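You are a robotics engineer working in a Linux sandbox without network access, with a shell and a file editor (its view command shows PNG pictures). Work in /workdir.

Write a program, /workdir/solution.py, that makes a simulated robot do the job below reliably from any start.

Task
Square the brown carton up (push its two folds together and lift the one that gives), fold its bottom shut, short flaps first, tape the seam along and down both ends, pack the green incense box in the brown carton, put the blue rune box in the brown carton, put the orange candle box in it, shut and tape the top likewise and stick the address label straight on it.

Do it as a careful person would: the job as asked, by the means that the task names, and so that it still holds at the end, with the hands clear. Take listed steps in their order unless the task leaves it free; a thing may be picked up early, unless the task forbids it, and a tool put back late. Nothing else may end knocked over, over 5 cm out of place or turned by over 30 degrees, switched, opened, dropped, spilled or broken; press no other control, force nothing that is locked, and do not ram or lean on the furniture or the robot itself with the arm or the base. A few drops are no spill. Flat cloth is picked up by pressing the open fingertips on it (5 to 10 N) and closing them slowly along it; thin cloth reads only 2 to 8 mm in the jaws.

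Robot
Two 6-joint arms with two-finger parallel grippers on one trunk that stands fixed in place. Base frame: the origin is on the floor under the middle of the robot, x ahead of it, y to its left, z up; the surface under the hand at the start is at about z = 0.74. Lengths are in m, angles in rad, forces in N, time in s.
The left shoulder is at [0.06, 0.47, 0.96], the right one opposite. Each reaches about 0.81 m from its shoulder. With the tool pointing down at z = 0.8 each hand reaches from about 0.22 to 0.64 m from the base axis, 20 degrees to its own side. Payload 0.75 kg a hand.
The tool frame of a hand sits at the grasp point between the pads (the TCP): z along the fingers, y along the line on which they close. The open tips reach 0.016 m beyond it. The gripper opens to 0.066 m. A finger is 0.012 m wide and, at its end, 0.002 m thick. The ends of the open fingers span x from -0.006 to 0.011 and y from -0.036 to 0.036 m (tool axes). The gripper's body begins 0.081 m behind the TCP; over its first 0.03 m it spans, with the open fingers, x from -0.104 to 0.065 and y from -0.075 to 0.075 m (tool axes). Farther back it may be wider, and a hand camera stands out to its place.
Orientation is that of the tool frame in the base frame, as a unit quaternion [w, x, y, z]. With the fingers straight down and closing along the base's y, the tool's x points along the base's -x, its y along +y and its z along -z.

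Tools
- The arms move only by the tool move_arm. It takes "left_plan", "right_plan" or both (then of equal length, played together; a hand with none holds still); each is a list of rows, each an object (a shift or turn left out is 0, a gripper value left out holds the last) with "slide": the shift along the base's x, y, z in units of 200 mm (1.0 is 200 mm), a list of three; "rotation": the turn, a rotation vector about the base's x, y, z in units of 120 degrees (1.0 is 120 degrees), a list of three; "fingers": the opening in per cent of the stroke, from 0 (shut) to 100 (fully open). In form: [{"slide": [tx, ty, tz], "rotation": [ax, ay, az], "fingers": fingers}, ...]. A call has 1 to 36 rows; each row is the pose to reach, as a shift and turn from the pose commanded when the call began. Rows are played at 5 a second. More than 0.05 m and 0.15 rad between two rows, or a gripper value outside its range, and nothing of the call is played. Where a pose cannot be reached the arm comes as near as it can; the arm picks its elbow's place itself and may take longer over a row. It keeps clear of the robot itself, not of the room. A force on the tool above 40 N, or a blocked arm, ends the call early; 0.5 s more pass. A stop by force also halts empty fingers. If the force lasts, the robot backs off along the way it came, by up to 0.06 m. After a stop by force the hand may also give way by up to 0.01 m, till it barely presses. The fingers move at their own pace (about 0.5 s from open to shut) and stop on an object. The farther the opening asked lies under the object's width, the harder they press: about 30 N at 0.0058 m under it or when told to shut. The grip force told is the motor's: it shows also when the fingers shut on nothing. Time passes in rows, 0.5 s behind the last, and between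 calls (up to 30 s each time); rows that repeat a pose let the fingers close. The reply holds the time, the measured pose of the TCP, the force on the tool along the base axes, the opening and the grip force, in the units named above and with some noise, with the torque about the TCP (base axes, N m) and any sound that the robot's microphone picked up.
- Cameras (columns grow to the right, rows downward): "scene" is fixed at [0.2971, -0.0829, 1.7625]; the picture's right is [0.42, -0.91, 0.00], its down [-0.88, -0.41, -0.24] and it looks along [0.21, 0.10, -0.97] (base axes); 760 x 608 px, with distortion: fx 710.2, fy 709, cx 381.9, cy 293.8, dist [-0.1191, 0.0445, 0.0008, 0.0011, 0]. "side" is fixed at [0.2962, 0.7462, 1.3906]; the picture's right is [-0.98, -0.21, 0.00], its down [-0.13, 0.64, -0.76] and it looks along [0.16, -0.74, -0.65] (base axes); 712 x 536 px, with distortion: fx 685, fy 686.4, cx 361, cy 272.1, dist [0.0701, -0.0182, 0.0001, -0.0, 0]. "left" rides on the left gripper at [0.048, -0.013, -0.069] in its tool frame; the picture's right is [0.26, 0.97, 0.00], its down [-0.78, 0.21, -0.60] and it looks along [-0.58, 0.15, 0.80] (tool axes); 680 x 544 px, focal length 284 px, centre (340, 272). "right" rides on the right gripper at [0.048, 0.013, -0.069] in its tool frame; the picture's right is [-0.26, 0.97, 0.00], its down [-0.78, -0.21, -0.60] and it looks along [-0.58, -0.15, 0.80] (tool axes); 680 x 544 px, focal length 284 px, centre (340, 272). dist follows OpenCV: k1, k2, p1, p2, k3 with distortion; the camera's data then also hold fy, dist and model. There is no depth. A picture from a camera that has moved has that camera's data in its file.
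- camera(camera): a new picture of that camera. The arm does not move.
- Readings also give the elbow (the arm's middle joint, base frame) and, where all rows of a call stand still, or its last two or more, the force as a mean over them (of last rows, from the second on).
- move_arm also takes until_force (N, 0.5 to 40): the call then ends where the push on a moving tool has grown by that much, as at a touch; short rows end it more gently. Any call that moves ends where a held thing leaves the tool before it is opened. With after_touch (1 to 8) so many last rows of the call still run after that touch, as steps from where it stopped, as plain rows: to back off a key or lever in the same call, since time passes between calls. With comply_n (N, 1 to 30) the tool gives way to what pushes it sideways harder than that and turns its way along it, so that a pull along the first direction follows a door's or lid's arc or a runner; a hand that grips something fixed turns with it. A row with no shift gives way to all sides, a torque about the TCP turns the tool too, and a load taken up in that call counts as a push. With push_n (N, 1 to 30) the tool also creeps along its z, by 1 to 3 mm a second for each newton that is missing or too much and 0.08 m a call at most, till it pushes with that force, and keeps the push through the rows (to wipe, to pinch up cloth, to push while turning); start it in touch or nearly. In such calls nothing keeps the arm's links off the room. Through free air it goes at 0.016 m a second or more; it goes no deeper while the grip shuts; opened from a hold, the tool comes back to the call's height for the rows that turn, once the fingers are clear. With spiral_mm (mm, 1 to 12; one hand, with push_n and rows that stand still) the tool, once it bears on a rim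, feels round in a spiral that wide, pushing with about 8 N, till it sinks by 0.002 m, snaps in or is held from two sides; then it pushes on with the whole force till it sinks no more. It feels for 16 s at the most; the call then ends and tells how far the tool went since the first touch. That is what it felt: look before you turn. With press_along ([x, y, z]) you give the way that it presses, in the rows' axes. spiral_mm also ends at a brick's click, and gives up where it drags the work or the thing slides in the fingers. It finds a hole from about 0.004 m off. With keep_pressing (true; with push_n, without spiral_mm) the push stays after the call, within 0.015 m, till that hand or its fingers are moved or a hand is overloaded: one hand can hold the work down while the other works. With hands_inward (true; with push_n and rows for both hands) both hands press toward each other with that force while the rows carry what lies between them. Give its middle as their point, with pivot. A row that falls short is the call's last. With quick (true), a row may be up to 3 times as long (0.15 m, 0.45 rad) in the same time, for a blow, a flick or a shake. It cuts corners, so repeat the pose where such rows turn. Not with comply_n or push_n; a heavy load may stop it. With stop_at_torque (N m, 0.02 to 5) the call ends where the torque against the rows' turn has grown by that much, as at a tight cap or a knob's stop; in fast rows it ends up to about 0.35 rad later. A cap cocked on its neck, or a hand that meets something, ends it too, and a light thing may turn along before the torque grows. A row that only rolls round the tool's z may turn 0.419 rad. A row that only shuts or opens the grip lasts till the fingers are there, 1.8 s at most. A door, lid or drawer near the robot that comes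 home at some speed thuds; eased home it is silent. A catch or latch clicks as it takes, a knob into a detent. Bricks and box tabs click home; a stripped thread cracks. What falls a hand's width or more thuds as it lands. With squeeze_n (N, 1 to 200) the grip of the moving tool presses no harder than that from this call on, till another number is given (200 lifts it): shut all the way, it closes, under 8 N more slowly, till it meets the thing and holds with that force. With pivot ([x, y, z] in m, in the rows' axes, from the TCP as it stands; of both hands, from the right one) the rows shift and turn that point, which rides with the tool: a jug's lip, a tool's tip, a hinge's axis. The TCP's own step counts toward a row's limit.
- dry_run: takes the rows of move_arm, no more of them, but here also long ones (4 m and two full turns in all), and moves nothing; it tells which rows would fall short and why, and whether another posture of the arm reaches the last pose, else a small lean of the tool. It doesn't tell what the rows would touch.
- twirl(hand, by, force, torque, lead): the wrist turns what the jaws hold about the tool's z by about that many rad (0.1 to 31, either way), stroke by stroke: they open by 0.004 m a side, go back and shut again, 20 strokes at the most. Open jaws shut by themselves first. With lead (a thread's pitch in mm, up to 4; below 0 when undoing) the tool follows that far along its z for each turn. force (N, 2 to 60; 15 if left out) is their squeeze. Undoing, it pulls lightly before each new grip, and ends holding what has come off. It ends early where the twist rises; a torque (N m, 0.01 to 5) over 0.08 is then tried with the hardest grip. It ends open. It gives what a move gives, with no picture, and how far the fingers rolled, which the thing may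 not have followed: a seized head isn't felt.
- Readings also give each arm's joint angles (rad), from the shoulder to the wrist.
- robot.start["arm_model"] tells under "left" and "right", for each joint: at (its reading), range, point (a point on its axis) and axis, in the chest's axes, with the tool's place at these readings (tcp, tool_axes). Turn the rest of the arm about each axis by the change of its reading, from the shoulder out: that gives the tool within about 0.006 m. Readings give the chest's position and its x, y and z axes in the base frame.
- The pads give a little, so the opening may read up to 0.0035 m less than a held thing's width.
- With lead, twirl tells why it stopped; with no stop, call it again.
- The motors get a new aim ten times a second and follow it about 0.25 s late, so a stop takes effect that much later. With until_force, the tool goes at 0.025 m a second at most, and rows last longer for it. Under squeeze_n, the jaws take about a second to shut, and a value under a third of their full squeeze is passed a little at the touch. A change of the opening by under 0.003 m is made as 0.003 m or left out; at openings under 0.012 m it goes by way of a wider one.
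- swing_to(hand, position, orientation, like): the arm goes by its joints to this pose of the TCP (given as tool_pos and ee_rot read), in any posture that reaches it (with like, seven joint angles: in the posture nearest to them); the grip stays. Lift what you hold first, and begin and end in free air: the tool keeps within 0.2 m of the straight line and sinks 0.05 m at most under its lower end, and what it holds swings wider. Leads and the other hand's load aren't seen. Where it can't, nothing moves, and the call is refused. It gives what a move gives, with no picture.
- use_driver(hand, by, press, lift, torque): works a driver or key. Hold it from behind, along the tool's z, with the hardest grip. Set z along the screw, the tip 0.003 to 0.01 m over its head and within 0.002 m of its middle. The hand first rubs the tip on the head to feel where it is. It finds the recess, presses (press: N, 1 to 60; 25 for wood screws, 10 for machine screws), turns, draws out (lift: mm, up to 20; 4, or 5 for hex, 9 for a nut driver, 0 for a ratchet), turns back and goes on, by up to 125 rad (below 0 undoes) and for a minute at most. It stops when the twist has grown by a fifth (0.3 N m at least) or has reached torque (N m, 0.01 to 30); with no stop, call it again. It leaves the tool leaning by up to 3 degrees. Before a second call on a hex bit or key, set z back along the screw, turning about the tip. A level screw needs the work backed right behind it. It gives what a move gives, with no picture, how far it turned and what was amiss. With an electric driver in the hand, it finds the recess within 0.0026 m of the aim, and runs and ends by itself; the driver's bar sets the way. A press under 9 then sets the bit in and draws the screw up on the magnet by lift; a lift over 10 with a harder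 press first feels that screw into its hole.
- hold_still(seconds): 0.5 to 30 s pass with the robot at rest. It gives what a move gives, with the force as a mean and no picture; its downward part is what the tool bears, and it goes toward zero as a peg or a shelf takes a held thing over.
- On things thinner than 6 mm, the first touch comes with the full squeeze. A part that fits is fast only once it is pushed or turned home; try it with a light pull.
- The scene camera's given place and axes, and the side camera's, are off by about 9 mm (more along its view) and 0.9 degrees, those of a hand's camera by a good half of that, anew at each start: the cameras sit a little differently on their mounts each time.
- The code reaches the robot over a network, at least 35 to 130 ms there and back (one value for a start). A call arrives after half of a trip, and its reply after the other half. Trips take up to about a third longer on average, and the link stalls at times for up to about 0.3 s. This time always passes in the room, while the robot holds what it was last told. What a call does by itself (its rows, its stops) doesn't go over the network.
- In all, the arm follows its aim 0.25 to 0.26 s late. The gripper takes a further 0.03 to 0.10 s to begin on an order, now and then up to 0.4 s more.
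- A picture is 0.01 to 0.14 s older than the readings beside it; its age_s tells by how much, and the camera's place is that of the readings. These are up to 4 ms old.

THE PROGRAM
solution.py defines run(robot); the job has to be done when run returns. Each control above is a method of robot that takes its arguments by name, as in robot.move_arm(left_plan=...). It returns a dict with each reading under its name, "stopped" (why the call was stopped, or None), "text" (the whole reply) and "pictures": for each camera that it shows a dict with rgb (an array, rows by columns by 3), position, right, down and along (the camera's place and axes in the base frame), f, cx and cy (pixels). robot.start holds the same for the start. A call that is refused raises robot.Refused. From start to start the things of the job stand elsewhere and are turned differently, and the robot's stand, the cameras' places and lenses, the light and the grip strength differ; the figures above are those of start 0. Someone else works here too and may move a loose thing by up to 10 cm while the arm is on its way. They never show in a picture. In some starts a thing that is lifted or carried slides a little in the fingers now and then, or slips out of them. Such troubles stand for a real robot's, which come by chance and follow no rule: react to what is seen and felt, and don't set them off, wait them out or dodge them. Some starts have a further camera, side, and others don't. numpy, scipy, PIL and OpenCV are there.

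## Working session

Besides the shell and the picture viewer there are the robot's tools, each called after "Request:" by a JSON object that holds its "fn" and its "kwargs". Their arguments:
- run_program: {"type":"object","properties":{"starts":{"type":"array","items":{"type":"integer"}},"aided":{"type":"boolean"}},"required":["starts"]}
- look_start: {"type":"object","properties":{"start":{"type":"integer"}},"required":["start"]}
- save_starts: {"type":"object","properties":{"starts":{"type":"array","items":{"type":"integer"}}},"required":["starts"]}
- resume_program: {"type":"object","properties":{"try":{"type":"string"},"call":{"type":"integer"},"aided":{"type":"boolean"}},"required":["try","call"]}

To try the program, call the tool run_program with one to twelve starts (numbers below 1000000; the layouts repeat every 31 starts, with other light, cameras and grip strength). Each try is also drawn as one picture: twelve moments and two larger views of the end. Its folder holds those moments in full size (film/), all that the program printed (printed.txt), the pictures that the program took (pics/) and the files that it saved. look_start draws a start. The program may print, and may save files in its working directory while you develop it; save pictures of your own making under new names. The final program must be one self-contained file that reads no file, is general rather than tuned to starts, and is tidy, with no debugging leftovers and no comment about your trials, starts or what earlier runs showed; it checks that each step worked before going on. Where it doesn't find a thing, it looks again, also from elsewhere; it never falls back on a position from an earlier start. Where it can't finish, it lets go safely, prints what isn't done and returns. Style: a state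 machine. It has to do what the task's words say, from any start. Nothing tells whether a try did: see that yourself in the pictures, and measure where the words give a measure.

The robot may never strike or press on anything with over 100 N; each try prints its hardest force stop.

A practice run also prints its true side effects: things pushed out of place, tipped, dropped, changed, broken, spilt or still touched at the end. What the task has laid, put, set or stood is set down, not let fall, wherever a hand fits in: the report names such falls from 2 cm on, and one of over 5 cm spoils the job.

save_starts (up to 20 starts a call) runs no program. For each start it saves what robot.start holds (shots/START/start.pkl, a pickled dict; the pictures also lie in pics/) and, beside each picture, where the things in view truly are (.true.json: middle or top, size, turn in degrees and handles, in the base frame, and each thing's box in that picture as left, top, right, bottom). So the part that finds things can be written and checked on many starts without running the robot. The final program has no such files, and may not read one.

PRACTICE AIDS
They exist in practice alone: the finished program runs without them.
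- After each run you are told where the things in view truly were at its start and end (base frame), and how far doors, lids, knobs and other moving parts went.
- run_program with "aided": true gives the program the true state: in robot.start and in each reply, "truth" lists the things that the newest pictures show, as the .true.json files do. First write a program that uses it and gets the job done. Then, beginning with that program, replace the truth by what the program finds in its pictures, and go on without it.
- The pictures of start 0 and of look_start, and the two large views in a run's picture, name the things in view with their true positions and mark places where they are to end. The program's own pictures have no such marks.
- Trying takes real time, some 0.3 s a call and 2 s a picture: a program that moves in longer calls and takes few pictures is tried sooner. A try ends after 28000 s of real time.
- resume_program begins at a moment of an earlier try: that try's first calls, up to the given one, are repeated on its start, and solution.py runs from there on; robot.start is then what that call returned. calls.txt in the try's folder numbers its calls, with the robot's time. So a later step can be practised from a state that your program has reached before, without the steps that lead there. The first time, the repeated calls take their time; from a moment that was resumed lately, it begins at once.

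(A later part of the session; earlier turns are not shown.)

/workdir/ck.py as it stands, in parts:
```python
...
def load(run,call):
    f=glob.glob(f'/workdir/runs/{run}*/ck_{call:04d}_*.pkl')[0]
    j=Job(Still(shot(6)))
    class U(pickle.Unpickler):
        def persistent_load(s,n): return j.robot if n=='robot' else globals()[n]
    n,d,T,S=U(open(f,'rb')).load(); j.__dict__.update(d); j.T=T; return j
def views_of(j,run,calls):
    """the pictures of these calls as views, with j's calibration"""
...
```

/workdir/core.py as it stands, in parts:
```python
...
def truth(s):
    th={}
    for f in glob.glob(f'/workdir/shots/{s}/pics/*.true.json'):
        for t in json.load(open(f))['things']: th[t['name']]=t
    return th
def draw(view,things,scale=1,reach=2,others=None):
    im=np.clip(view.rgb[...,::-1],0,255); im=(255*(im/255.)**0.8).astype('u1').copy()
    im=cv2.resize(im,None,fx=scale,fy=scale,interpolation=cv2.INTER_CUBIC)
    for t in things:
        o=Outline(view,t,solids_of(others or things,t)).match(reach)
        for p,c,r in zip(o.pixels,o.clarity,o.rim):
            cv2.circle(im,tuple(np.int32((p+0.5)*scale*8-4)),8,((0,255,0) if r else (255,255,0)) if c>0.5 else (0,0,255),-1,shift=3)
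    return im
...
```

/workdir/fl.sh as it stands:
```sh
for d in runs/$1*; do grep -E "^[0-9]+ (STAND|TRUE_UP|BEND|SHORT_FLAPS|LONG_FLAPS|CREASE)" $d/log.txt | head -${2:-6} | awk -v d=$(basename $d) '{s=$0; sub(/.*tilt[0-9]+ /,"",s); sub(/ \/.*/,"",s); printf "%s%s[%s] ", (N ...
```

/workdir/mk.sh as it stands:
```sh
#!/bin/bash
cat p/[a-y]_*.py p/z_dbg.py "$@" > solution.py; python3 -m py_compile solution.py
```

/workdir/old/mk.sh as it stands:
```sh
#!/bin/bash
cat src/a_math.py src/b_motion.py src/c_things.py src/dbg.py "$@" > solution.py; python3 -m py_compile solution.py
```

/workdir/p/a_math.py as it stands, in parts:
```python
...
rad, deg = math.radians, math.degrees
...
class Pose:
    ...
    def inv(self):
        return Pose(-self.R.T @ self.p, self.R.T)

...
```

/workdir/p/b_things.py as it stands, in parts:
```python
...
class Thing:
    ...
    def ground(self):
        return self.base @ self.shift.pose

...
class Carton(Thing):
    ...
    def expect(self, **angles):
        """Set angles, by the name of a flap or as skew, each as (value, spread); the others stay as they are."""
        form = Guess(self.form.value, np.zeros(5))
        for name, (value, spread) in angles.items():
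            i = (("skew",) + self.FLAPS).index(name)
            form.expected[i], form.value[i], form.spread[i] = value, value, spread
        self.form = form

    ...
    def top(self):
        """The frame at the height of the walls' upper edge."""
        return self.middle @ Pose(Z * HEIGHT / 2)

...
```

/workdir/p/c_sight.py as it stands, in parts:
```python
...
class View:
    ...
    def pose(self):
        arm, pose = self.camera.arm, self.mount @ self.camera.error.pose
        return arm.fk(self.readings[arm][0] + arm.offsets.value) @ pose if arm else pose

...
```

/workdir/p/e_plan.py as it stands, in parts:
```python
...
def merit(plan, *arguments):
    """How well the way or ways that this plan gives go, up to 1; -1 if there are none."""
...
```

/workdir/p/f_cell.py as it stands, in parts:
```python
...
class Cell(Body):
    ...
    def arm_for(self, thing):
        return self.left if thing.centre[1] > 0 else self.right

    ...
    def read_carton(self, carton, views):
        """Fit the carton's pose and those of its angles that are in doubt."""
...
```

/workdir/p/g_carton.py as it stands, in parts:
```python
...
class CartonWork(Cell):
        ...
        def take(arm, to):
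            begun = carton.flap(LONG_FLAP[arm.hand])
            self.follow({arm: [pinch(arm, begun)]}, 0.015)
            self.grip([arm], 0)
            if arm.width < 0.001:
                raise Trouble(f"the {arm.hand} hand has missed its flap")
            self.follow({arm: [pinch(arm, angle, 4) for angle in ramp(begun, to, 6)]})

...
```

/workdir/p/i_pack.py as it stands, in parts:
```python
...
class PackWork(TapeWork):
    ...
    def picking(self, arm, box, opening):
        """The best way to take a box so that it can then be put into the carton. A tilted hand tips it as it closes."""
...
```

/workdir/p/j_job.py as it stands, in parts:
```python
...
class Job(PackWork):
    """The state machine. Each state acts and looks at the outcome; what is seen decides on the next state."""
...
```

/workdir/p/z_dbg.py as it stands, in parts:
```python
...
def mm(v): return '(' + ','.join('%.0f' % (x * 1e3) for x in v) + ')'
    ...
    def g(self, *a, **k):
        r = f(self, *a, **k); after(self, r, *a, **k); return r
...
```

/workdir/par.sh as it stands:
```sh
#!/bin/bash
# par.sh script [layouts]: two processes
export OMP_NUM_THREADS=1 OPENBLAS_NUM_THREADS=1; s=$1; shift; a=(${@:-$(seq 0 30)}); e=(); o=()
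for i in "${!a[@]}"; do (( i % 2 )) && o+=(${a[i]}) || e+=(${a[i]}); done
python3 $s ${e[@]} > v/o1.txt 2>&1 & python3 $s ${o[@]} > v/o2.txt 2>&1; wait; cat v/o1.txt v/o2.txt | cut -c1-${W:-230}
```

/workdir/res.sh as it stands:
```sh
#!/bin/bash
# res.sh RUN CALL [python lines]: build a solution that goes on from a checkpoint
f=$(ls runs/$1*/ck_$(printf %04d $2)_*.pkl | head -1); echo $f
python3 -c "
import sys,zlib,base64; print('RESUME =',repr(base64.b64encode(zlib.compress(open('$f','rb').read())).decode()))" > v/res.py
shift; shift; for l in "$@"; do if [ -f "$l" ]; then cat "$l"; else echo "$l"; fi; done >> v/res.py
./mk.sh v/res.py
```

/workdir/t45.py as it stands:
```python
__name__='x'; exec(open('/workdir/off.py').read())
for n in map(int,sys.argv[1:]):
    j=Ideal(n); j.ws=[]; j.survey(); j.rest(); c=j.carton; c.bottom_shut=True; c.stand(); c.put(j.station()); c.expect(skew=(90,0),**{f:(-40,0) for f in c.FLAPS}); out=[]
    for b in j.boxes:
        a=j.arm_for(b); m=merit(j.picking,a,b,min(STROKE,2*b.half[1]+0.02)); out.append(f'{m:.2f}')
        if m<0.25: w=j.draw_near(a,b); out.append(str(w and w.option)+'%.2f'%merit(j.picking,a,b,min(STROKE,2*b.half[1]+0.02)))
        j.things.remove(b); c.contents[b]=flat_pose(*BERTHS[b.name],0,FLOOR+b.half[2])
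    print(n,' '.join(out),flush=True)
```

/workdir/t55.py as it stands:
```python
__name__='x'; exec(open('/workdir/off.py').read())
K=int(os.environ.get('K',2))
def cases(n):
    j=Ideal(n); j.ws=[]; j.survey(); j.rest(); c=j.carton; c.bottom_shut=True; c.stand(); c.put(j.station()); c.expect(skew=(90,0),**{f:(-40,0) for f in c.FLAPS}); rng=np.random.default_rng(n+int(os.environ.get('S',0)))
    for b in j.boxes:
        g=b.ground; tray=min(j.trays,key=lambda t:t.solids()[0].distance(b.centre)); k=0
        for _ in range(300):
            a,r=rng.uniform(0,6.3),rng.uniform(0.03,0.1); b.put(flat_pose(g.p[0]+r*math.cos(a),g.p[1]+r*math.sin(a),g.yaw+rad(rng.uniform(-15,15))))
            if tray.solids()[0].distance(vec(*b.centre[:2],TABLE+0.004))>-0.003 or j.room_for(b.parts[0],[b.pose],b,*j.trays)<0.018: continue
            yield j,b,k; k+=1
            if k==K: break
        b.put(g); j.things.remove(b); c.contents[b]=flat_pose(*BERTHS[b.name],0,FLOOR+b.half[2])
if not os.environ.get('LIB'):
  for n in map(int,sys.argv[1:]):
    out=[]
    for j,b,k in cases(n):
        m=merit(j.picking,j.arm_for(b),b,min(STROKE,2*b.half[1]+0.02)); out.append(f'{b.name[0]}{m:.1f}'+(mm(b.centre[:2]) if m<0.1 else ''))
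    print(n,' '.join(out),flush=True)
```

```bash
cd /workdir && export OMP_NUM_THREADS=1 OPENBLAS_NUM_THREADS=1 && ./par.sh t45.py | sort -n | paste -sd'|' | cut -c1-1500; cat > t59.py <<'EOF'
import os; os.environ['LIB']='1'; os.environ['K']='4'
exec(open('/workdir/t55.py').read())
_s=Job.stowing; CACHE={}
def stowing(s,arm,box,grasp):
    k=(id(s),arm.hand,box.name,grasp.p.round(5).tobytes(),grasp.R.round(4).tobytes())
    if k not in CACHE: CACHE[k]=_s(s,arm,box,grasp)
    return CACHE[k]
Job.stowing=stowing; KEEP=[]
if __name__=='x' and not os.environ.get('LIB2'):
  for n in map(int,sys.argv[1:]):
    out=[]
    for j,b,k in cases(n):
        KEEP.append(j)
        if b is not j.boxes[0]: break
        try: w=j.picking(j.arm_for(b),b,0.056); out.append('%.1f t%d a%d'%(merit(lambda:w),w.option[1],w.option[4]*1e3))
        except Trouble: out.append('NONE%d'%k+mm((j.feeder.pose.inv()@b.pose).p[:2]))
    print(n,' | '.join(out),flush=True)
EOF
./par.sh t59.py | sort -n
```

```text
0 0.74 0.96 0.94|1 0.76 0.91 0.94|2 0.82 0.96 0.94|3 0.77 0.93 0.91|4 0.82 0.96 0.94|5 0.82 -1.00 (-45, 0.07, 35)0.42 0.94|6 0.82 0.96 0.94|7 0.82 0.91 0.94|8 0.82 0.96 0.94|9 0.70 0.96 0.94|10 0.82 0.96 0.94|11 0.81 0.96 0.93|12 0.74 0.96 0.94|13 0.70 0.91 0.94|14 0.82 0.96 0.94|15 0.76 0.96 0.94|16 0.82 0.96 0.94|17 0.82 0.96 0.94|18 0.82 0.96 0.94|19 0.09 (60, 0.07, 25)0.52 0.96 0.93|20 0.82 0.96 0.94|21 0.82 0.96 0.94|22 0.82 0.96 0.94|23 0.82 0.96 0.94|24 0.82 0.96 0.94|25 0.82 0.96 0.94|26 0.82 0.91 0.94|27 0.74 0.96 0.94|28 0.82 0.96 0.94|29 0.82 0.96 0.94|30 0.74 0.71 0.94
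0 0.8 t0 a0 | 0.7 t0 a0 | 0.6 t16 a-54 | 0.5 t16 a54
1 0.8 t9 a0 | 0.7 t0 a-54 | 0.8 t9 a0 | 0.5 t16 a-54
2 0.8 t0 a0 | 0.8 t9 a0 | 0.8 t0 a0 | 0.8 t0 a0
3 0.7 t0 a0 | 0.8 t0 a0 | NONE2(-84,-3) | 0.8 t0 a0
4 NONE0(-75,-27) | 0.6 t0 a-54 | 0.8 t0 a0 | 0.8 t0 a0
5 0.8 t0 a0 | 0.8 t0 a0 | 0.8 t0 a0 | 0.8 t0 a0
6 0.8 t9 a0 | 0.8 t0 a0 | 0.8 t9 a0 | 0.7 t16 a0
7 0.8 t0 a0 | 0.8 t0 a0 | 0.3 t0 a-54 | 0.8 t0 a0
8 0.8 t0 a0 | 0.8 t0 a0 | 0.4 t9 a-54 | 0.8 t0 a0
9 0.8 t0 a0 | 0.8 t0 a0 | 0.8 t9 a0 | NONE3(-79,-6)
10 0.6 t9 a-54 | 0.7 t0 a-54 | 0.7 t9 a0 | 0.7 t0 a-26
11 0.8 t0 a0 | 0.7 t16 a0 | 0.8 t9 a0 | 0.8 t0 a0
12 0.7 t16 a0 | 0.6 t-9 a-26 | 0.8 t9 a0 | 0.5 t-16 a-26
13 0.5 t0 a0 | 0.8 t-9 a0 | 0.5 t16 a-54 | 0.7 t16 a0
14 0.8 t9 a0 | 0.7 t9 a54 | 0.8 t0 a0 | 0.6 t-9 a-54
15 0.4 t-9 a-54 | 0.8 t0 a0 | 0.7 t-16 a0 | 0.7 t0 a54
16 0.8 t-9 a0 | 0.6 t16 a-26 | 0.7 t0 a-54 | 0.8 t9 a0
17 0.8 t9 a0 | 0.8 t0 a0 | 0.7 t0 a0 | 0.8 t0 a0
18 0.8 t0 a0 | 0.7 t-16 a0 | 0.3 t16 a0 | 0.7 t0 a-26
19 0.7 t-16 a0 | 0.5 t-9 a-54 | 0.4 t-16 a-54 | 0.2 t0 a-54
20 0.8 t0 a0 | 0.8 t0 a0 | 0.7 t16 a0 | 0.8 t0 a0
21 0.6 t-16 a54 | 0.7 t-9 a0 | 0.8 t0 a0 | 0.7 t0 a-26
22 0.8 t0 a0 | 0.8 t0 a0 | 0.8 t0 a0 | 0.8 t0 a0
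23 0.8 t0 a0 | 0.8 t0 a0 | 0.5 t0 a-54 | 0.8 t9 a0
24 0.8 t0 a0 | 0.8 t0 a0 | 0.8 t0 a0 | 0.8 t-9 a0
25 0.8 t0 a0 | 0.8 t0 a0 | 0.8 t0 a0 | 0.8 t0 a0
26 0.8 t0 a0 | 0.7 t0 a-54 | 0.8 t0 a0 | 0.7 t-16 a0
27 0.8 t0 a0 | 0.8 t0 a0 | 0.7 t16 a0 | 0.7 t0 a-54
28 0.6 t16 a54 | 0.7 t-16 a0 | 0.5 t-9 a-26 | 0.8 t0 a0
29 0.6 t9 a-54 | 0.8 t0 a0 | 0.8 t0 a0 | 0.8 t0 a0
30 0.8 t0 a0 | 0.7 t9 a0 | 0.7 t-9 a0 | 0.7 t0 a-26
```

```bash
cd /workdir && export OMP_NUM_THREADS=1 OPENBLAS_NUM_THREADS=1 && bash fl.sh 113 7; grep -E "TAKE_GUN|TAPE|CREASE|RECOV" runs/113_start230/log.txt | cut -c1-190; cat > t57.py <<'EOF'
exec(open('/workdir/ck.py').read())
j=load('113_start230',190); c=j.carton; vs=views_of(j,'113_start230',range(199,205)); print([v.file[-14:] for v in vs])
c.expect(near=(45,25),far=(45,25)); print(j.read_carton(c,vs),c.form.value,deg(c.ground.yaw)); ims=[draw(v,[c],1,2,j.things)[:544,:680] for v in vs]
cv2.imwrite('v/o.png',np.hstack(ims))
print([(n,t.get('now'),t['yaw']) for v in vs[:1] for n,t in v.truth.items() if 'carton' in n])
EOF
python3 t57.py
```

```text
113_start219 ST[87 -8 -9 1 0] TR[88 -9 -9 1 0] BE[89 31 30 1 0] SH[91 53 58 -1 0] SH[88 64 63 -2 -2] LO[90 85 85 36 33] CR[90 86 86 44 44] 
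113_start226 ST[87 -9 -10 0 0] TR[89 -8 -10 0 0] BE[89 30 31 0 0] SH[87 61 62 -2 -1] LO[90 86 86 37 26] CR[90 86 86 44 44] ST[90 -8 -8 1 -8] 
113_start227 ST[88 -8 -9 1 0] BE[89 32 32 1 0] SH[87 64 63 -2 -1] LO[90 85 85 35 33] CR[90 86 86 44 44] ST[90 -8 -9 1 -0] 
113_start228 ST[88 -8 -8 1 0] BE[88 31 30 1 0] SH[87 60 65 -2 -2] LO[90 85 86 38 25] CR[90 86 86 44 44] ST[90 -8 -8 1 -0] SH[90 61 62 -38 -36] 
113_start230 ST[90 -8 -8 1 0] BE[89 30 30 1 0] SH[90 52 51 0 2] SH[87 63 62 -2 -1] LO[90 85 85 35 33] CR[90 86 86 44 44] ST[90 -8 -8 0 -0] 
113_start231 ST[86 -8 -10 1 0] TR[84 -9 -10 1 0] BE[90 31 31 1 0] SH[91 64 53 -1 0] SH[88 64 54 -0 1] LO[90 86 85 35 33] CR[90 86 86 44 44] 
113_start233 ST[84 -8 -10 0 0] TR[87 -9 -10 0 0] BE[91 31 31 0 0] SH[90 51 62 -1 -1] SH[88 62 62 -2 1] LO[90 86 85 36 33] CR[90 86 86 44 44] 
190 CREASE TROUBLE #204 the carton is not as expected ['crease_long_flaps', 'watch'] cf0.90 last0.57 M (422,3,866) h91 90 87 87 45 45 | T d(1,-2,0) dh-7.7 tilt1 90 86 86 44 44 / 0 -0 1 0
204 RECOVER M (419,5,866) h99 90 87 87 42 46 | T d(-3,1,0) dh0.6 tilt0 90 86 86 44 44 / 0 -0 1 0
228 TAKE_GUN cf0.85 w21.8 M (455,-68,866) h123 90 87 87 42 46 | T d(-4,1,0) dh0.1 tilt0 90 86 86 42 42 / 0 -0 -0 1
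244 TAPE rg0.72/10(-2,3,-4) rg0.56/9(-3,-0,-1) cf0.80 OK M (457,-68,866) h124 90 90 90 90 90 | T d(-3,2,0) dh0.2 tilt0 90 90 90 90 90 / 0 -0 0 1
304 INSPECT_TAPE #################0.41 #####0.48 M (454,-69,866) h125 90 90 90 90 90 | T d(-6,1,0) dh1.5 tilt0 90 90 90 90 90 / 0 -0 0 1
558 CREASE cf0.92 w0.70 M (414,3,793) h99 90 87 87 41 47 | T d(-3,1,1) dh0.5 tilt0 90 87 87 44 45 / 90 90 90 90
587 TAKE_GUN cf0.86 w21.8 M (456,-68,793) h123 90 87 87 41 47 | T d(-3,2,1) dh0.3 tilt0 90 87 87 44 45 / 90 90 90 90
604 TAPE rg0.68/9(-0,1,-6) rg0.55/9(-1,3,-2) cf0.84 OK M (457,-68,793) h123 90 90 90 90 90 | T d(-2,2,1) dh0.3 tilt0 90 90 90 90 90 / 90 90 90 90
667 INSPECT_TAPE #################0.46 .....0.00 M (454,-69,793) h124 90 90 90 90 90 | T d(-5,1,1) dh1.6 tilt0 90 90 90 90 90 / 90 90 90 90
670 TAPE rg0.57/6(-1,6,-2) rg0.59/6(-2,6,-3) cf0.73 OK M (455,-67,793) h123 90 90 90 90 90 | T d(-7,6,1) dh0.4 tilt0 90 90 90 90 90 / 90 90 90 90
724 INSPECT_TAPE #################0.46 .....0.02 M (456,-72,793) h124 90 90 90 90 90 | T d(-5,1,1) dh1.7 tilt0 90 90 90 90 90 / 90 90 90 90
727 TAPE rg0.77/5(-4,9,-3) rg0.55/5(-0,6,-2) cf0.73 OK M (457,-70,793) h123 90 90 90 90 90 | T d(-8,7,1) dh0.3 tilt0 90 90 90 90 90 / 90 90 90 90
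785 INSPECT_TAPE #################0.49 .....0.02 M (459,-76,793) h124 90 90 90 90 90 | T d(-5,1,1) dh1.5 tilt0 90 90 90 90 90 / 90 90 90 90
803 TAKE_GUN cf0.86 w21.8 M (459,-76,793) h124 90 90 90 90 90 | T d(-5,1,1) dh1.5 tilt0 90 90 90 90 90 / 90 90 90 90
817 TAPE rg0.74/9(-7,8,-5) rg0.55/8(-2,6,-3) cf0.73 OK M (460,-74,793) h123 90 90 90 90 90 | T d(-7,7,1) dh0.5 tilt0 90 90 90 90 90 / 90 90 90 90
876 INSPECT_TAPE #################0.43 #####0.51 M (461,-79,793) h124 90 90 90 90 90 | T d(-5,1,1) dh1.8 tilt0 90 90 90 90 90 / 90 90 90 90
['s/228_left.png', '/230_right.png', '/231_scene.png']
0.5759196672739283 [90.     87.     87.     50.7884 45.9171] 102.23974662531911Traceback (most recent call last):
  File "/workdir/t57.py", line 5, in <module>
    print([(n,t.get('now'),t['yaw']) for v in vs[:1] for n,t in v.truth.items() if 'carton' in n])
                           ~^^^^^^^
KeyError: 'yaw'
```

View /workdir/v/o.png

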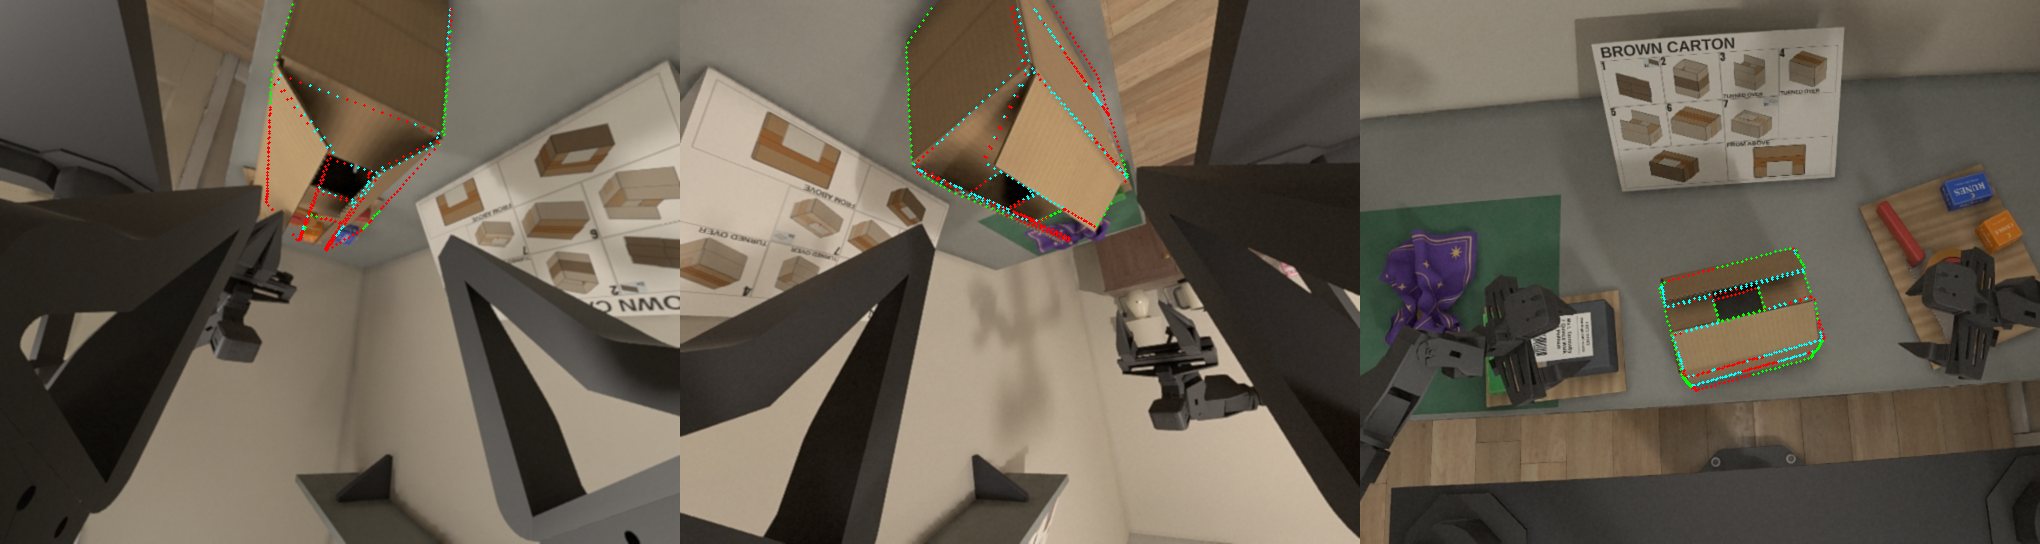

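```bash
cd /workdir && export OMP_NUM_THREADS=1 OPENBLAS_NUM_THREADS=1 && cat p/h_tape.py | sed -n '1,115p;150,352p'
```

```text
# ------------------------------------------------------------------ taping

ON_WALL, ON_TOP, TAIL = HALF_LENGTH + ROLLER, BOARD - 0.0005 + ROLLER, -0.046     # places of the roller's middle
BRINK, LANDING = -0.007, -0.099                         # at the top of an end, and at the start of the seam
PRIED = ((0.0001, 0.0003, 0.002, 0.004, 0.008), (0, 2, 9, 16, 25))      # jaws' extra opening, and the gun's turn in them
TAPE_SHOWS = 0.18                                       # by so much tape is stronger in colour than card
SLIPPING = (0.008, 0.003, 0.008, 0.025, 0.07, 0.025)    # spreads of a thing's pose between the fingers
LEANS = (-15, -8, -22)                                  # of the fingers on the gun's handle


def gun_grip(lean):
    """The tool in the gun's frame: only the pads are on the handle, as near to the roll as leaves that free to turn."""
    return touch(Pose(), vec(-0.177 + 0.0008 * lean, 0.032, -0.0135), aim(0, lean, 180)).pose


class Strip:
    """The gun hand's steps for a strip: up the right end, along the seam, down the left end, and the cut.

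    A hard push across the gun pries the jaws open, so on the ends it lies as flat as the table and the arm allow:
    at the slopes steep and low at the strip's ends, and flatter towards the top.
    """

    def __init__(self, top, grasp, steep, low):
        self.top, self.grasp = top, grasp
        self.steep, self.low = (steep, min(176, steep + 18)), (low, max(-4, low - 16))
        self.along = self.level = 0.0       # how far off the carton has been felt to be

    def at(self, x, z, slope=92, ahead=0.0, down=0.0):
        gun = self.top @ Pose((x + self.along, 0, z + self.level), Rx(rad(-90)) @ Rz(rad(180 - slope)))
        return Step(gun @ self.grasp.inv(), self.top.R @ vec(ahead, 0, -down), self.grasp.p)

    def up(self, z, force=0.0, off=0.0):
        return self.at(-ON_WALL - off, z, np.interp(z, (TAIL, 0), self.steep), force)

    def down(self, z, force=0.0, off=0.0):
        return self.at(ON_WALL + off, z, np.interp(z, (TAIL, 0), self.low), -force)

    def roller(self, hand, sag):
        """Where the roller is, by the pose of the hand and the degrees that the gun sags between the jaws."""
        hand = self.top.inv() @ hand
        lever = hand.R @ self.grasp.p
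        return hand.p + Ry(math.copysign(rad(sag), lever[0])) @ lever - vec(self.along, 0, self.level)

    def lower(self):
        return [self.at(-ON_WALL - 0.025, 0.03), self.up(0, off=0.025), self.up(TAIL, off=0.016)]

    def hop(self, x, z):
        """From there on the right end to over the seam. Pressed round the edge lying flat, the gun would cut its tape."""
        return [self.at(x - 0.005, z, self.steep[1]), self.at(x - 0.006, z + 0.012, self.steep[1] - 15),
                self.at(-ON_WALL + 0.004, 0.03, 120), self.at(LANDING - 0.002, 0.028, 98)]

    def land(self, x):
        return [self.at(x, ON_TOP, 98), self.at(x + 0.002, ON_TOP, 98, 1.5, 8)]

    def begin(self):
        at = self.at
        return [at(-0.085, ON_TOP, 98, 1, 10), at(-0.02, ON_TOP, 95, 1, 10), at(-0.01, ON_TOP), at(-0.008, ON_TOP + 0.012)]

    def go_on(self):
        at = self.at
        return [at(-0.018, ON_TOP + 0.008), at(-0.016, ON_TOP), at(-0.012, ON_TOP, 90, 0, 9), at(0.054, ON_TOP, 68, 0, 9),
                at(0.114, ON_TOP, 50, 0, 8), at(0.123, ON_TOP, 47, 0, 3), at(0.138, ON_TOP, 22 + self.low[1] / 2),
                self.down(BRINK, off=0.014)]

    def cut(self):
        return [self.at(ON_WALL, TAIL, 66, -3), self.at(ON_WALL + 0.04, TAIL, 66), self.at(ON_WALL + 0.045, 0.07, 68)]

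    def steps(self):
        return (self.lower() + [self.up(TAIL)] + self.hop(-ON_WALL, BRINK) + self.begin() + self.go_on()
                + [self.down(BRINK), self.down(TAIL)] + self.cut())


def holding_shut(top, lean):
    """The other hand's steps: its open fingers press both long flaps down, one on either side of the seam."""
    def at(x, z, force=0.0):
        return touch(top, vec(x, 0, z), aim(180, lean), REAR_CORNER, -Z * force)

    return [at(0.05, 0.075), at(0.05, 0.05), at(0.05, 0.003, 18), at(0.05, 0.006), at(0.055, 0.04), at(0.1, 0.05)]


def bracing(top, x, heading, lean, push=0.0):
    """Then it steadies the carton from the far flap, beside the tape."""
    def at(z, force=0.0):
        return touch(top, vec(x, -0.058, z), aim(heading, lean), REAR_CORNER, -Z * force)

    return [at(0.035), at(0.003), at(0.003, push), at(0.003), at(0.04)]


class TapeWork(CartonWork):
    """Fetching the tape gun, taping the seam with it and putting it back."""

    def __init__(self, robot):
        super().__init__(robot)
        self.gun_home = None            # where the gun belongs while it is in use

    def regrasp(self, arm, views, pivots):
        """Learn from pictures how the thing in a hand lies. It may have slid along its x, and pivoted by one of these angles."""
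        held, pin, pivot, slide = Thing(arm.thing.name, arm.thing.parts, arm.grasp), Pose(X * 0.003), 0, 0

        def score(pivot, slide):
            held.put(arm.pose @ pin @ Pose(R=Ry(rad(pivot))) @ pin.inv() @ Pose(arm.grasp.R[:, 0] * slide), SLIPPING)
            return showing(held, views, self.things)

        for _ in range(2):
            pivot = max(pivots, key=lambda pivot: score(pivot, slide))
            slide = max(np.r_[-0.012:0.04:0.004], key=lambda slide: score(pivot, slide))
        score(pivot, slide)
        fit([held], views, self.things, (12, 8, 4, 2))
        seen = agreement(held, views, self.things) > SURE * 0.7
        if seen:
            arm.carry(arm.thing, arm.pose.inv() @ held.pose)
        return seen

    def tipping(self, home, lying, hanging, twist, towards, swivel, tilt):
        """Steps from over the lying gun to the lifted one, given the grip for either. It is first stood up on its toe.

        Where the wrist cannot turn far enough, the gun lies a little twisted about the grip.
        """
        home = home @ flat_pose(*lying.p[:2], rad(twist)) @ Pose(-lying.p * (1, 1, 0))
        corners, side = np.vstack([part.corners() for part in self.gun.parts]), Rz(rad(towards)) @ X
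        toe, steps = corners[np.argmax(corners @ (side - Z))], []
        for t in np.linspace(0, 1, 7):
            gun = Pose(toe, Rz(rad(swivel) * t ** 1.5) @ rv(np.cross(Z, side) * rad(tilt) * t)) @ Pose(-toe)
            gun = gun.moved(Z * (corners[:, 2].min() - (gun @ corners)[:, 2].min()))
            steps.append(Step(home @ gun @ lying.toward(hanging, t)))
        return ([steps[0].moved(home.R @ vec(-0.005, 0, 0.055))] + steps
                + [steps[-1].moved(Z * 0.03), steps[-1].moved(Z * 0.08)])

    def gun_way(self, home, grips):
        """The best way to take the gun from a pose, or lay it there, with one of these pairs of grips."""
        arm, gun = self.right, self.gun
        solids, touchable = self.surroundings(gun, *self.trays), [self.table] + solids_of(self.trays)
        held = gun.balls(grips[0][1].inv())

        def room(postures):
            return np.minimum(clearance(arm.cover(postures, 0.04), solids, touchable),
                              clearance(arm.cover(postures, 0.02, held), solids) + 0.005)

        options = around(range(len(grips)), (0, 8, -8, 15, -15), (0, 25, -25, 50, -50, 65, -65), range(-120, 121, 30),
                         (79, 70))
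        way = best_way(arm, lambda k, *rest: self.tipping(home, *grips[k], *rest), options, room,
                       strays((0, 0, 0, 0, 79), (0.04, 0.006, 0.001, 0.0008, 0.012)))
        if way is None:
            raise NoWay("the tape gun is out of reach")
        return way

    def fetching(self):
        """The best way to take the gun from where it lies, and the grip that it gives."""
        grips = [(gun_grip(lean),) * 2 for lean in LEANS]
        way = self.gun_way(self.gun.pose, grips)
        return way, grips[way.option[0]][0]

    def take_gun(self):
        arm, gun = self.right, self.gun
        self.spot(gun)
        way, grip = self.fetching()
        self.approach({arm: way}, 0.04)
        self.confirm(gun, arm)
        steps = self.tipping(gun.pose, grip, grip, *way.option[1:])
        self.follow({arm: [steps[1].toward(steps[0], 0.25)]}, 0.015)
        self.settle(arm)
        self.follow({arm: [steps[1].moved(-Z * 0.001)]}, 0.004)
        self.take(arm, gun, grip.inv(), 0.012)
        self.gun_home = self.gun_home or gun.pose
        arm.load = (Z * 4, arm.grasp @ vec(-0.175, 0.04, 0))
        self.follow({arm: steps[2:-2]}, 0.012)
        arm.carry(gun, arm.grasp)
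        self.follow({arm: steps[-2:]}, 0.012)

    def put_gun_back(self):
        """Stand the gun on its toe and lay it down; if need be, it pivots between the pads as it goes down."""
        arm, gun = self.right, self.gun
        grip = arm.grasp.inv()
        way = self.gun_way(self.gun_home, [(grip, grip)] + [(Pose(grip.p, gun_grip(lean).R), grip) for lean in LEANS])
        self.carry_gun(way.postures[-1])
        self.follow({arm: [way.steps[-2], way.steps[-3].moved(Z * 0.012)]}, 0.02)
        self.settle(arm)
        self.follow({arm: way.steps[-3:-2]}, 0.004)
        arm.load = (Z * 4, arm.grasp @ vec(-0.175, 0.04, 0))
        self.follow({arm: way.steps[-4:0:-1]}, 0.012)
        gun.put(self.gun_home @ gun.rest.inv())
        self.release(arm, 0.04)
        self.follow({arm: way.steps[:1]})
        self.things.append(gun)
        self.rest(arm)
        if self.track(gun, self.visit(arm, gun.centre) + [self.picture(self.scene)]) < SURE:
            self.spot(gun)
        astray = norm(gun.centre - self.gun_home @ gun.pose.inv() @ gun.centre)
        if astray > 0.04 or gun.pose.gap(self.gun_home)[1] > rad(26):
            raise Trouble("the tape gun has not come to lie in its place")
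        self.gun_home = None

    # -------------------------------------------------------------- the seam

    def taping_ways(self, grasp):
        """Ways for the gun hand, and for the other one holding and bracing."""
        left, right, carton = self.left, self.right, self.carton
        if abs(wrap(carton.ground.yaw - rad(132))) > rad(25):
            raise NoWay("the carton is turned the wrong way for taping")
        held, solids = self.gun.balls(grasp), self.obstacles(carton, self.gun)
        tape = best_way(right, lambda *slopes: Strip(carton.top, grasp, *slopes).steps(),
                        around((172, 162, 152, 147, 141, 134), (2, 10, 14, 17, 20, 23, 27, 35)),
                        lambda postures: clearance(right.cover(postures, 0.02, held), solids),
                        strays((172, 2), (0.003, 0.01)), enough=0.006)
        if tape is None:
            raise NoWay("the seam is out of the gun's reach")
        along = (carton.top.inv() @ right.fk(tape.postures[::3]).p)[:, 0]
        first, second = [swept(right.cover(tape.postures[::3][part], 0.02, held)) for part in (along < 0, along > -0.06)]
        hold = self.plan(left, lambda lean: holding_shut(carton.top, lean), around((45, 55, 35, 25)), strays(45, [0.003]),
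                         moving=[carton], opening=STROKE, other=first, least=-0.005)
        brace = self.plan(left, lambda *option: bracing(carton.top, *option),
                          around((-0.03, 0.02, 0.06), (135, 120, 150), (58, 50, 66)),
                          strays((-0.03, 135, 58), (0.5, 0.002, 0.004)), moving=[carton], other=second, least=-0.005)
        return {"tape": tape, "hold": hold, "brace": brace}

    def taping_place(self):
        def place(ahead, aside, turn):
            return flat_pose(max(0.455, self.edge + 0.08) + ahead, aside, rad(124 + turn))

        return self.place_for(partial(self.taping_ways, self.fetching()[1].inv()),
                              around((0, 0.02, 0.04, -0.02), (-0.07, -0.09, -0.05, -0.025, 0, 0.03), (0, 8, 16)), place,
                              strays((0, -0.07, 0), (1.5, 1.5, 0.003)))

    def poise_gun(self):
        """Hang the gun beside the seam's end. It pivots between the pads as it is carried, so look how it hangs."""
        left, right = self.left, self.right
        for pivots in (np.r_[-60:40:3], np.r_[-6:7:3], (0,)):
            self.carry_gun(self.taping_ways(right.grasp)["tape"].postures[0])
            self.settle(right)
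            before, roll = right.grasp, right.pose @ right.grasp @ self.gun.parts[1].pose.p
            views = self.glance(left, roll, 0.27, deg(self.carton.ground.yaw) - 205, 55) + [self.picture(self.scene)]
            if not self.regrasp(right, views, pivots):
                raise Trouble("the tape gun is not to be made out in the hand")
            if before.gap(right.grasp)[0] < 0.008:
                break

    def tape(self, push):
        """Lay one strip, while the other hand steadies the carton with that push.

        The strip is sound if it rips off the roll low on the first end and does not snap from there to the cut.
        """
        left, right, carton = self.left, self.right, self.carton
        self.poise_gun()
        tape, hold, brace = self.taping_ways(right.grasp).values()
        holds = self.come_to(carton, {left: hold}, STROKE)[left]
        strip, width = Strip(carton.top, right.grasp, *tape.option), right.width

        def roller():
            return strip.roller(right.pose, np.interp(right.width - width, *PRIED))

        def go(steps, pace=0.008):
            self.follow({right: steps}, pace)

        def roll(wall, z, goal, force):
            """Meet an end wall at a height and roll along it to another; gives what is heard up to each height."""
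            self.settle(right)
            go([wall(z), wall(z, 2)])
            x, way, sounds = roller()[0], np.sign(goal - z), []
            strip.along += np.clip(x - math.copysign(ON_WALL, x), -0.012, 0.012)
            go([wall(z, force - 1)])
            for _ in range(14):
                height = roller()[2]
                sounds.append((height, self.listen()))
                if (goal - height) * way < 0.003:
                    break
                z += way * np.clip((goal - height) * way * 0.8, 0.004, 0.011)
                go([wall(z, force)])
            return sounds

        self.follow({left: holds[1:3]}, 0.006)
        carton.expect(**{name: (90, 0) for name in carton.FLAPS})
        go(strip.lower(), 0.015)
        self.listen()
        first = roll(strip.up, TAIL, BRINK, 8)
        go(strip.hop(*roller()[::2]))
        self.settle(right)
        go(strip.land(LANDING))
        if roller()[0] < 0.004 - HALF_LENGTH:
            go([strip.at(LANDING, 0.026, 98)] + strip.land(LANDING + 0.008))
        strip.level += np.clip(roller()[2] - ON_TOP, -0.006, 0.006)
        go(strip.begin())

        self.follow({left: holds[3:]}, 0.012)
        self.travel(left, brace.postures[0], 0)
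        braces = bracing(carton.top, *brace.option, push)
        self.follow({left: braces[1:3]}, 0.008)
        go(strip.go_on())
        last = roll(strip.down, BRINK + 0.002, TAIL + 0.004, 7)
        go(strip.cut())
        self.follow({left: braces[3:]}, 0.01)
        self.carry_gun(tape.postures[0])
        return (any(sound for height, sound in first if height < TAIL + 0.014)
                and not any("snap" in sound for height, sound in first + last if height > TAIL + 0.014))

    def tape_shows(self, views, line, aside):
        """For points on a line of the carton: how much stronger their colour is than that so far aside (nan if hidden)."""
        points = self.carton.top @ (line[:, None] + Y * vec(-0.007, 0.007, -aside, aside)[:, None])
        votes = []
        for view in views:
            seen, strength = view.shows(points), View.sample(view.strength, view.project(points))
            card = np.median(strength[:, 2:][seen[:, 2:]]) if seen[:, 2:].any() else np.nan
            votes.append(np.where(seen[:, :2].all(1), strength[:, :2].min(1) - card, np.nan))
        return np.fmax.reduce(votes)

    def look_at_tape(self):
        """Whether tape covers the whole seam, and whether it goes down the left end; also reads the long flaps."""
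        carton, views = self.carton, self.look_round()
        share = self.locate(views, **{name: (90, 0) for name in carton.FLAPS})
        seam = self.tape_shows(views, np.linspace((-0.1, 0, BOARD), (0.1, 0, BOARD), 17), 0.062)
        if share < SURE or (seam > TAPE_SHOWS).mean() < 0.3:
            if self.locate(views, near=(50, 25), far=(50, 25)) < SURE:
                raise Trouble("the carton is not as expected")
            return False, False
        facing = [view for view in views if (carton.top.inv() @ view.pose.p)[0] > HALF_LENGTH + 0.08] or views
        tail = self.tape_shows(facing, np.linspace((HALF_LENGTH, 0, -0.008), (HALF_LENGTH, 0, -0.036), 5), 0.05)
        return not (seam < TAPE_SHOWS).any(), not (tail < TAPE_SHOWS).any()
```

```bash
cd /workdir && export OMP_NUM_THREADS=1 OPENBLAS_NUM_THREADS=1 && cat > t57.py <<'EOF'
exec(open('/workdir/ck.py').read())
j=load('113_start230',667); ims=[]
for a,e in((667,670),(785,788),(876,879)):
    vs=views_of(j,'113_start230',range(a,e+1)); print([v.file[-14:] for v in vs]); ims.append(np.hstack([np.clip(v.rgb[:544,:680,::-1]*1.3,0,255).astype('u1') for v in vs if v.camera.name!='scene'][:2]))
cv2.imwrite('v/o.png',np.hstack(ims)[:400])
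EOF
python3 t57.py
```

```text
['s/706_left.png', '/707_scene.png']
['s/826_left.png', '/827_scene.png']
['s/918_left.png', '/919_scene.png']
```

View /workdir/v/o.png

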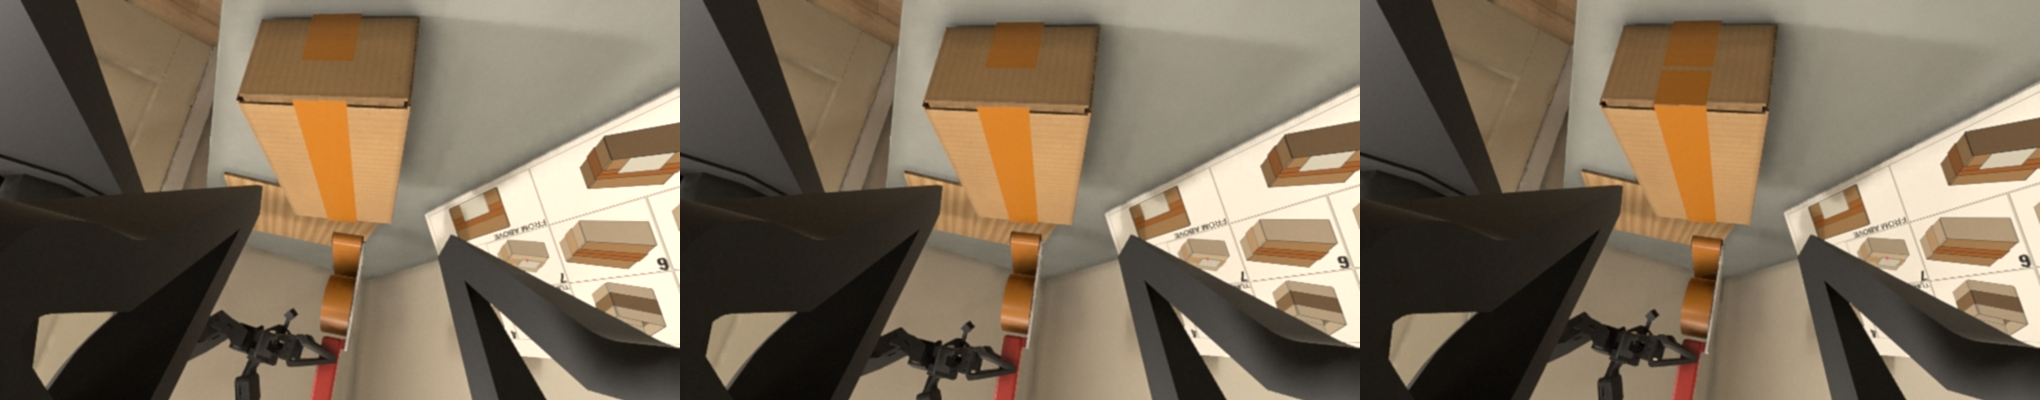

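```bash
cd /workdir && export OMP_NUM_THREADS=1 OPENBLAS_NUM_THREADS=1 && cat v/tt.py; cat > t57.py <<'EOF'
exec(open('/workdir/ck.py').read())
st_,rec=pickle.load(open('runs/113_start230/rec.pkl','rb'))
for a,e in ((604,667),(817,876)):
    j=load('113_start230',e); U=j.carton.top.inv(); print()
    for i in range(e-16,e):
        n,c,r=rec[i]
        if 'right_tool_pos' in r:
            j.right.take(r); g=U@j.right.pose@j.right.grasp; print(i+1,n,mm(g.p),'%.0f'%deg(math.atan2(-g.R[2,0],g.R[0,0])),(U.R@r['right_wrist_force']).round(0),r['right_gripper_width'],r.get('heard'))
EOF
python3 t57.py
```

```text
import sys as _sys
_fo = Body.follow
TT = {'all': False, 'line': []}
def _dfo(j, paths, *a, **k):
    h = len(j.heard); _fo(j, paths, *a, **k); f = _sys._getframe(1)
    if f.f_code.co_name != 'go' or j.right.thing is not j.gun: return
    a = j.right; U = j.carton.top.inv(); g = TRUTH.get('red tape gun'); tc = true_carton(0); M = U @ a.pose @ a.grasp; F = f.f_back
    while F.f_code.co_name != 'tape': F = F.f_back
    s = j.heard[h:].replace('rip', 'r').replace('snap', 'S').replace(', ', '')
    if not g: r = F.f_locals['roller'](); TT['line'].append(f"{r[0]*1e3:.0f},{r[2]*1e3:.0f}{s}"); return
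    c, hd = U @ vec(*g['centre']), U @ vec(*g['handles'][0]); d, m = c - hd, M.R @ vec(0.094, 0.018, 0); th = wrap(math.atan2(d[0], d[2]) - math.atan2(m[0], m[2]))
    r = c + Ry(th) @ M.R @ vec(0.141, -0.05, 0); r[1] += (d - m)[1] * 1.5; car = U @ tc[0].p + Z * 0.0505 if tc else np.zeros(3); r = r - car
    if TT['all']: log('   ', f.f_back.f_lineno % 100, f"c{mm(car[:2])} w{a.width * 1e3:.1f} est{mm(F.f_locals['roller']())} true{mm(r)} {deg(th):.0f}", s)
    TT['line'].append(f"{r[0]*1e3:.0f},{r[2]*1e3:.0f}" + (f"/{deg(th):.0f}" if abs(th) > 0.06 else '') + s)
Body.follow = _dfo
_wrap(TapeWork, 'taping_ways', lambda j, r, g: TW.__setitem__(0, r['tape'].option))
TW = [0]
_wrap(TapeWork, 'tape', lambda j, r, *a: (log('   ', TW[0], ' '.join(TT['line'])), TT['line'].clear()))

652 move_arm (-9,-1,33) 88 [ -0.  -2. -10.] 0.0218 None
653 swing_to (-8,-1,33) 88 [-0. -2. -9.] 0.0218 None
654 swing_to (-8,-2,33) 88 [ 0. -3. -9.] 0.0218 None
655 move_arm (-8,-2,35) 88 [-1. -3. -8.] 0.0218 None
656 move_arm (-7,-2,36) 88 [-1. -3. -9.] 0.0218 None
657 move_arm (98,1,16) 124 [-6.  8.  3.] 0.0218 rip, rip, rip, rip
658 move_arm (140,-2,3) 167 [-11.  10.   1.] 0.0218 None
659 move_arm (140,-1,-2) 167 [-10.   8.   1.] 0.0218 None
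660 move_arm (141,0,-3) 167 [ 6. -7. -9.] 0.0218 None
661 move_arm (128,0,-5) 167 [ 12.  -9. -12.] 0.0218 None
662 move_arm (122,-2,-2) 168 [ 3.  2. -6.] 0.0231 None
663 move_arm (114,-3,-15) 165 [ 15. -10. -11.] 0.0241 None
664 move_arm (172,-1,45) 113 [  0.  -1. -10.] 0.0241 snap
665 move_arm (172,-0,68) 113 [  1.  -2. -10.] 0.0241 None
666 move_arm (173,-1,70) 113 [ 2. -3. -8.] 0.0241 None
667 move_arm (-150,1,29) 87 [-0. -1.  0.] 0.0218 None

861 swing_to (-13,-1,28) 88 [ -1.  -2. -10.] 0.0218 None
862 swing_to (-13,-1,28) 88 [ -1.  -1. -10.] 0.0218 None
863 move_arm (-13,-2,29) 88 [-1. -2. -9.] 0.0218 None
864 move_arm (-12,-2,30) 88 [-0. -2. -9.] 0.0218 None
865 move_arm (92,2,13) 125 [-7.  7.  2.] 0.0218 rip, rip, rip, rip
866 move_arm (138,0,-1) 167 [-8.  7.  2.] 0.0218 None
867 move_arm (138,0,-6) 167 [ 1. -0. -1.] 0.0218 None
868 move_arm (134,0,-10) 167 [-1.  1. -0.] 0.0218 None
869 move_arm (133,0,-11) 167 [ 10.  -9. -11.] 0.0218 None
870 move_arm (117,-1,-10) 168 [ 11.  -9. -12.] 0.0218 None
871 move_arm (108,-3,-9) 168 [ 12.  -8. -11.] 0.0234 rip
872 move_arm (101,-4,-20) 165 [ 14. -10. -12.] 0.0244 None
873 move_arm (157,-0,38) 113 [  0.  -1. -10.] 0.0241 snap
874 move_arm (160,0,61) 113 [  1.  -1. -10.] 0.0241 None
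875 move_arm (160,-0,63) 113 [ 0. -2. -9.] 0.0241 None
876 move_arm (-155,-3,29) 87 [-0. -0.  0.] 0.0218 None
```

```bash
cd /workdir && cat v/one.py; ./res.sh 113_start230 604 v/tt.py "TT['all']=True" v/one.py
```

```text
OPT['stop']=lambda j,s: j.visits[State.INSPECT_TAPE]>N0[0] if N0 else N0.append(j.visits[State.INSPECT_TAPE])
N0=[]
runs/113_start230/ck_0604_TAPE.pkl
```

Request:
{"fn": "resume_program", "kwargs": {"try": "113_start230", "call": 604, "aided": true}}

```text
start 230: the program ran to its end; ended at 1231 s after 68 calls; force stops 0; side effects: order gun is still touched; order gun does not stay where it was left; picture: runs/114_start230/film.png
truly, at the start (base frame, m): brown carton middle [0.465, 0.085, 0.742], turned -90.0 degrees; green incense box middle [0.408, 0.453, 0.762], turned -174.0 degrees; brown carton inside top [0.42, 0.085, 0.818], turned -90.0 degrees; blue rune box middle [0.663, -0.45, 0.765], turned 102.0 degrees; orange candle box middle [0.572, -0.493, 0.774], turned 113.0 degrees; address label middle [0.416, 0.318, 0.824], turned -177.0 degrees; brown carton left bottom flap middle [0.38, 0.12, 0.748], turned to 0.0 degrees (shut 90.0, open 0.0); brown carton front bottom flap middle [0.376, 0.085, 0.742], turned to 0.0 degrees (shut 90.0, open 0.0); label feeder middle [0.418, 0.292, 0.786], turned -177.0 degrees; brown carton left wall middle [0.465, 0.12, 0.748], turned to 2.0 degrees (shut 90.0, open 0.0); brown carton back bottom flap middle [0.376, -0.065, 0.751], turned to 0.0 degrees (shut 90.0, open 0.0); brown carton left top flap middle [0.55, 0.12, 0.748], turned to 0.0 degrees (shut 90.0, open 0.0); order board middle [0.414, 0.353, 0.744], turned -177.0 degrees; brown carton front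 top flap middle [0.554, 0.085, 0.742], turned to 0.0 degrees (shut 90.0, open 0.0); brown carton back wall middle [0.465, -0.065, 0.751], turned to 178.0 degrees (shut 90.0, open 0.0); brown carton back top flap middle [0.554, -0.065, 0.751], turned to 0.0 degrees (shut 90.0, open 0.0)
truly, at the end (base frame, m): brown carton middle [0.523, -0.028, 0.792], turned -57.0 degrees; green incense box middle [0.424, -0.096, 0.76], turned 125.0 degrees; brown carton inside top [0.459, -0.069, 0.748], turned -57.0 degrees; blue rune box middle [0.498, -0.096, 0.763], turned 122.0 degrees; orange candle box middle [0.454, -0.013, 0.772], turned -148.0 degrees; address label middle [0.416, 0.318, 0.824], turned -177.0 degrees; brown carton front top flap middle [0.491, -0.049, 0.843], turned to 90.3 degrees (shut 90.0, open 0.0); red tape gun middle [0.576, -0.242, 1.003], turned 92.0 degrees; brown carton left top flap middle [0.419, -0.008, 0.839], turned to 90.0 degrees (shut 90.0, open 0.0); brown carton back top flap middle [0.426, -0.091, 0.843], turned to 90.1 degrees (shut 90.0, open 0.0); brown carton right top flap middle [0.499, -0.132, 0.839], turned to 90.0 degrees (shut 90.0, open 0.0); brown carton left wall middle [0.398, 0.024, 0.792], turned to 89.7 degrees (shut 90.0, open 0.0); brown carton front bottom flap middle [0.491, -0.049, 0.742], turned to 90.0 degrees (shut 90.0, open 0.0); brown carton left bottom flap middle [0.419, -0.008, 0.745], turned to 89.7 degrees (shut 90.0, open 0.0); brown carton back wall middle [0.394, -0.112, 0.792], turned to 90.3 degrees (shut 90.0, open 0.0); brown carton right wall middle [0.519, -0.164, 0.792], turned to 89.7 degrees (shut 90.0, open 0.0)
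truly, parts that move: brown carton left bottom flap turns from 90 (shut) to 0 (open) degrees: 0 at the start, -22.2 to 92.8 on the way, 89.7 at the end; brown carton front bottom flap turns from 90 (shut) to 0 (open) degrees: 0 at the start, -1.5 to 90.3 on the way, 90 at the end; brown carton left wall turns from 90 (shut) to 0 (open) degrees: 2 at the start, 2 to 109.8 on the way, 89.7 at the end; brown carton back bottom flap turns from 90 (shut) to 0 (open) degrees: 0 at the start, -1.4 to 90.3 on the way, 90 at the end; brown carton left top flap turns from 90 (shut) to 0 (open) degrees: 0 at the start, -42.5 to 97 on the way, 90 at the end; brown carton front top flap turns from 90 (shut) to 0 (open) degrees: 0 at the start, -39.9 to 90.3 on the way, 90.3 at the end; brown carton back wall turns from 90 (shut) to 0 (open) degrees: 178 at the start, 70.2 to 178 on the way, 90.3 at the end; brown carton back top flap turns from 90 (shut) to 0 (open) degrees: 0 at the start, -41.6 to 90.3 on the way, 90.1 at the end
```

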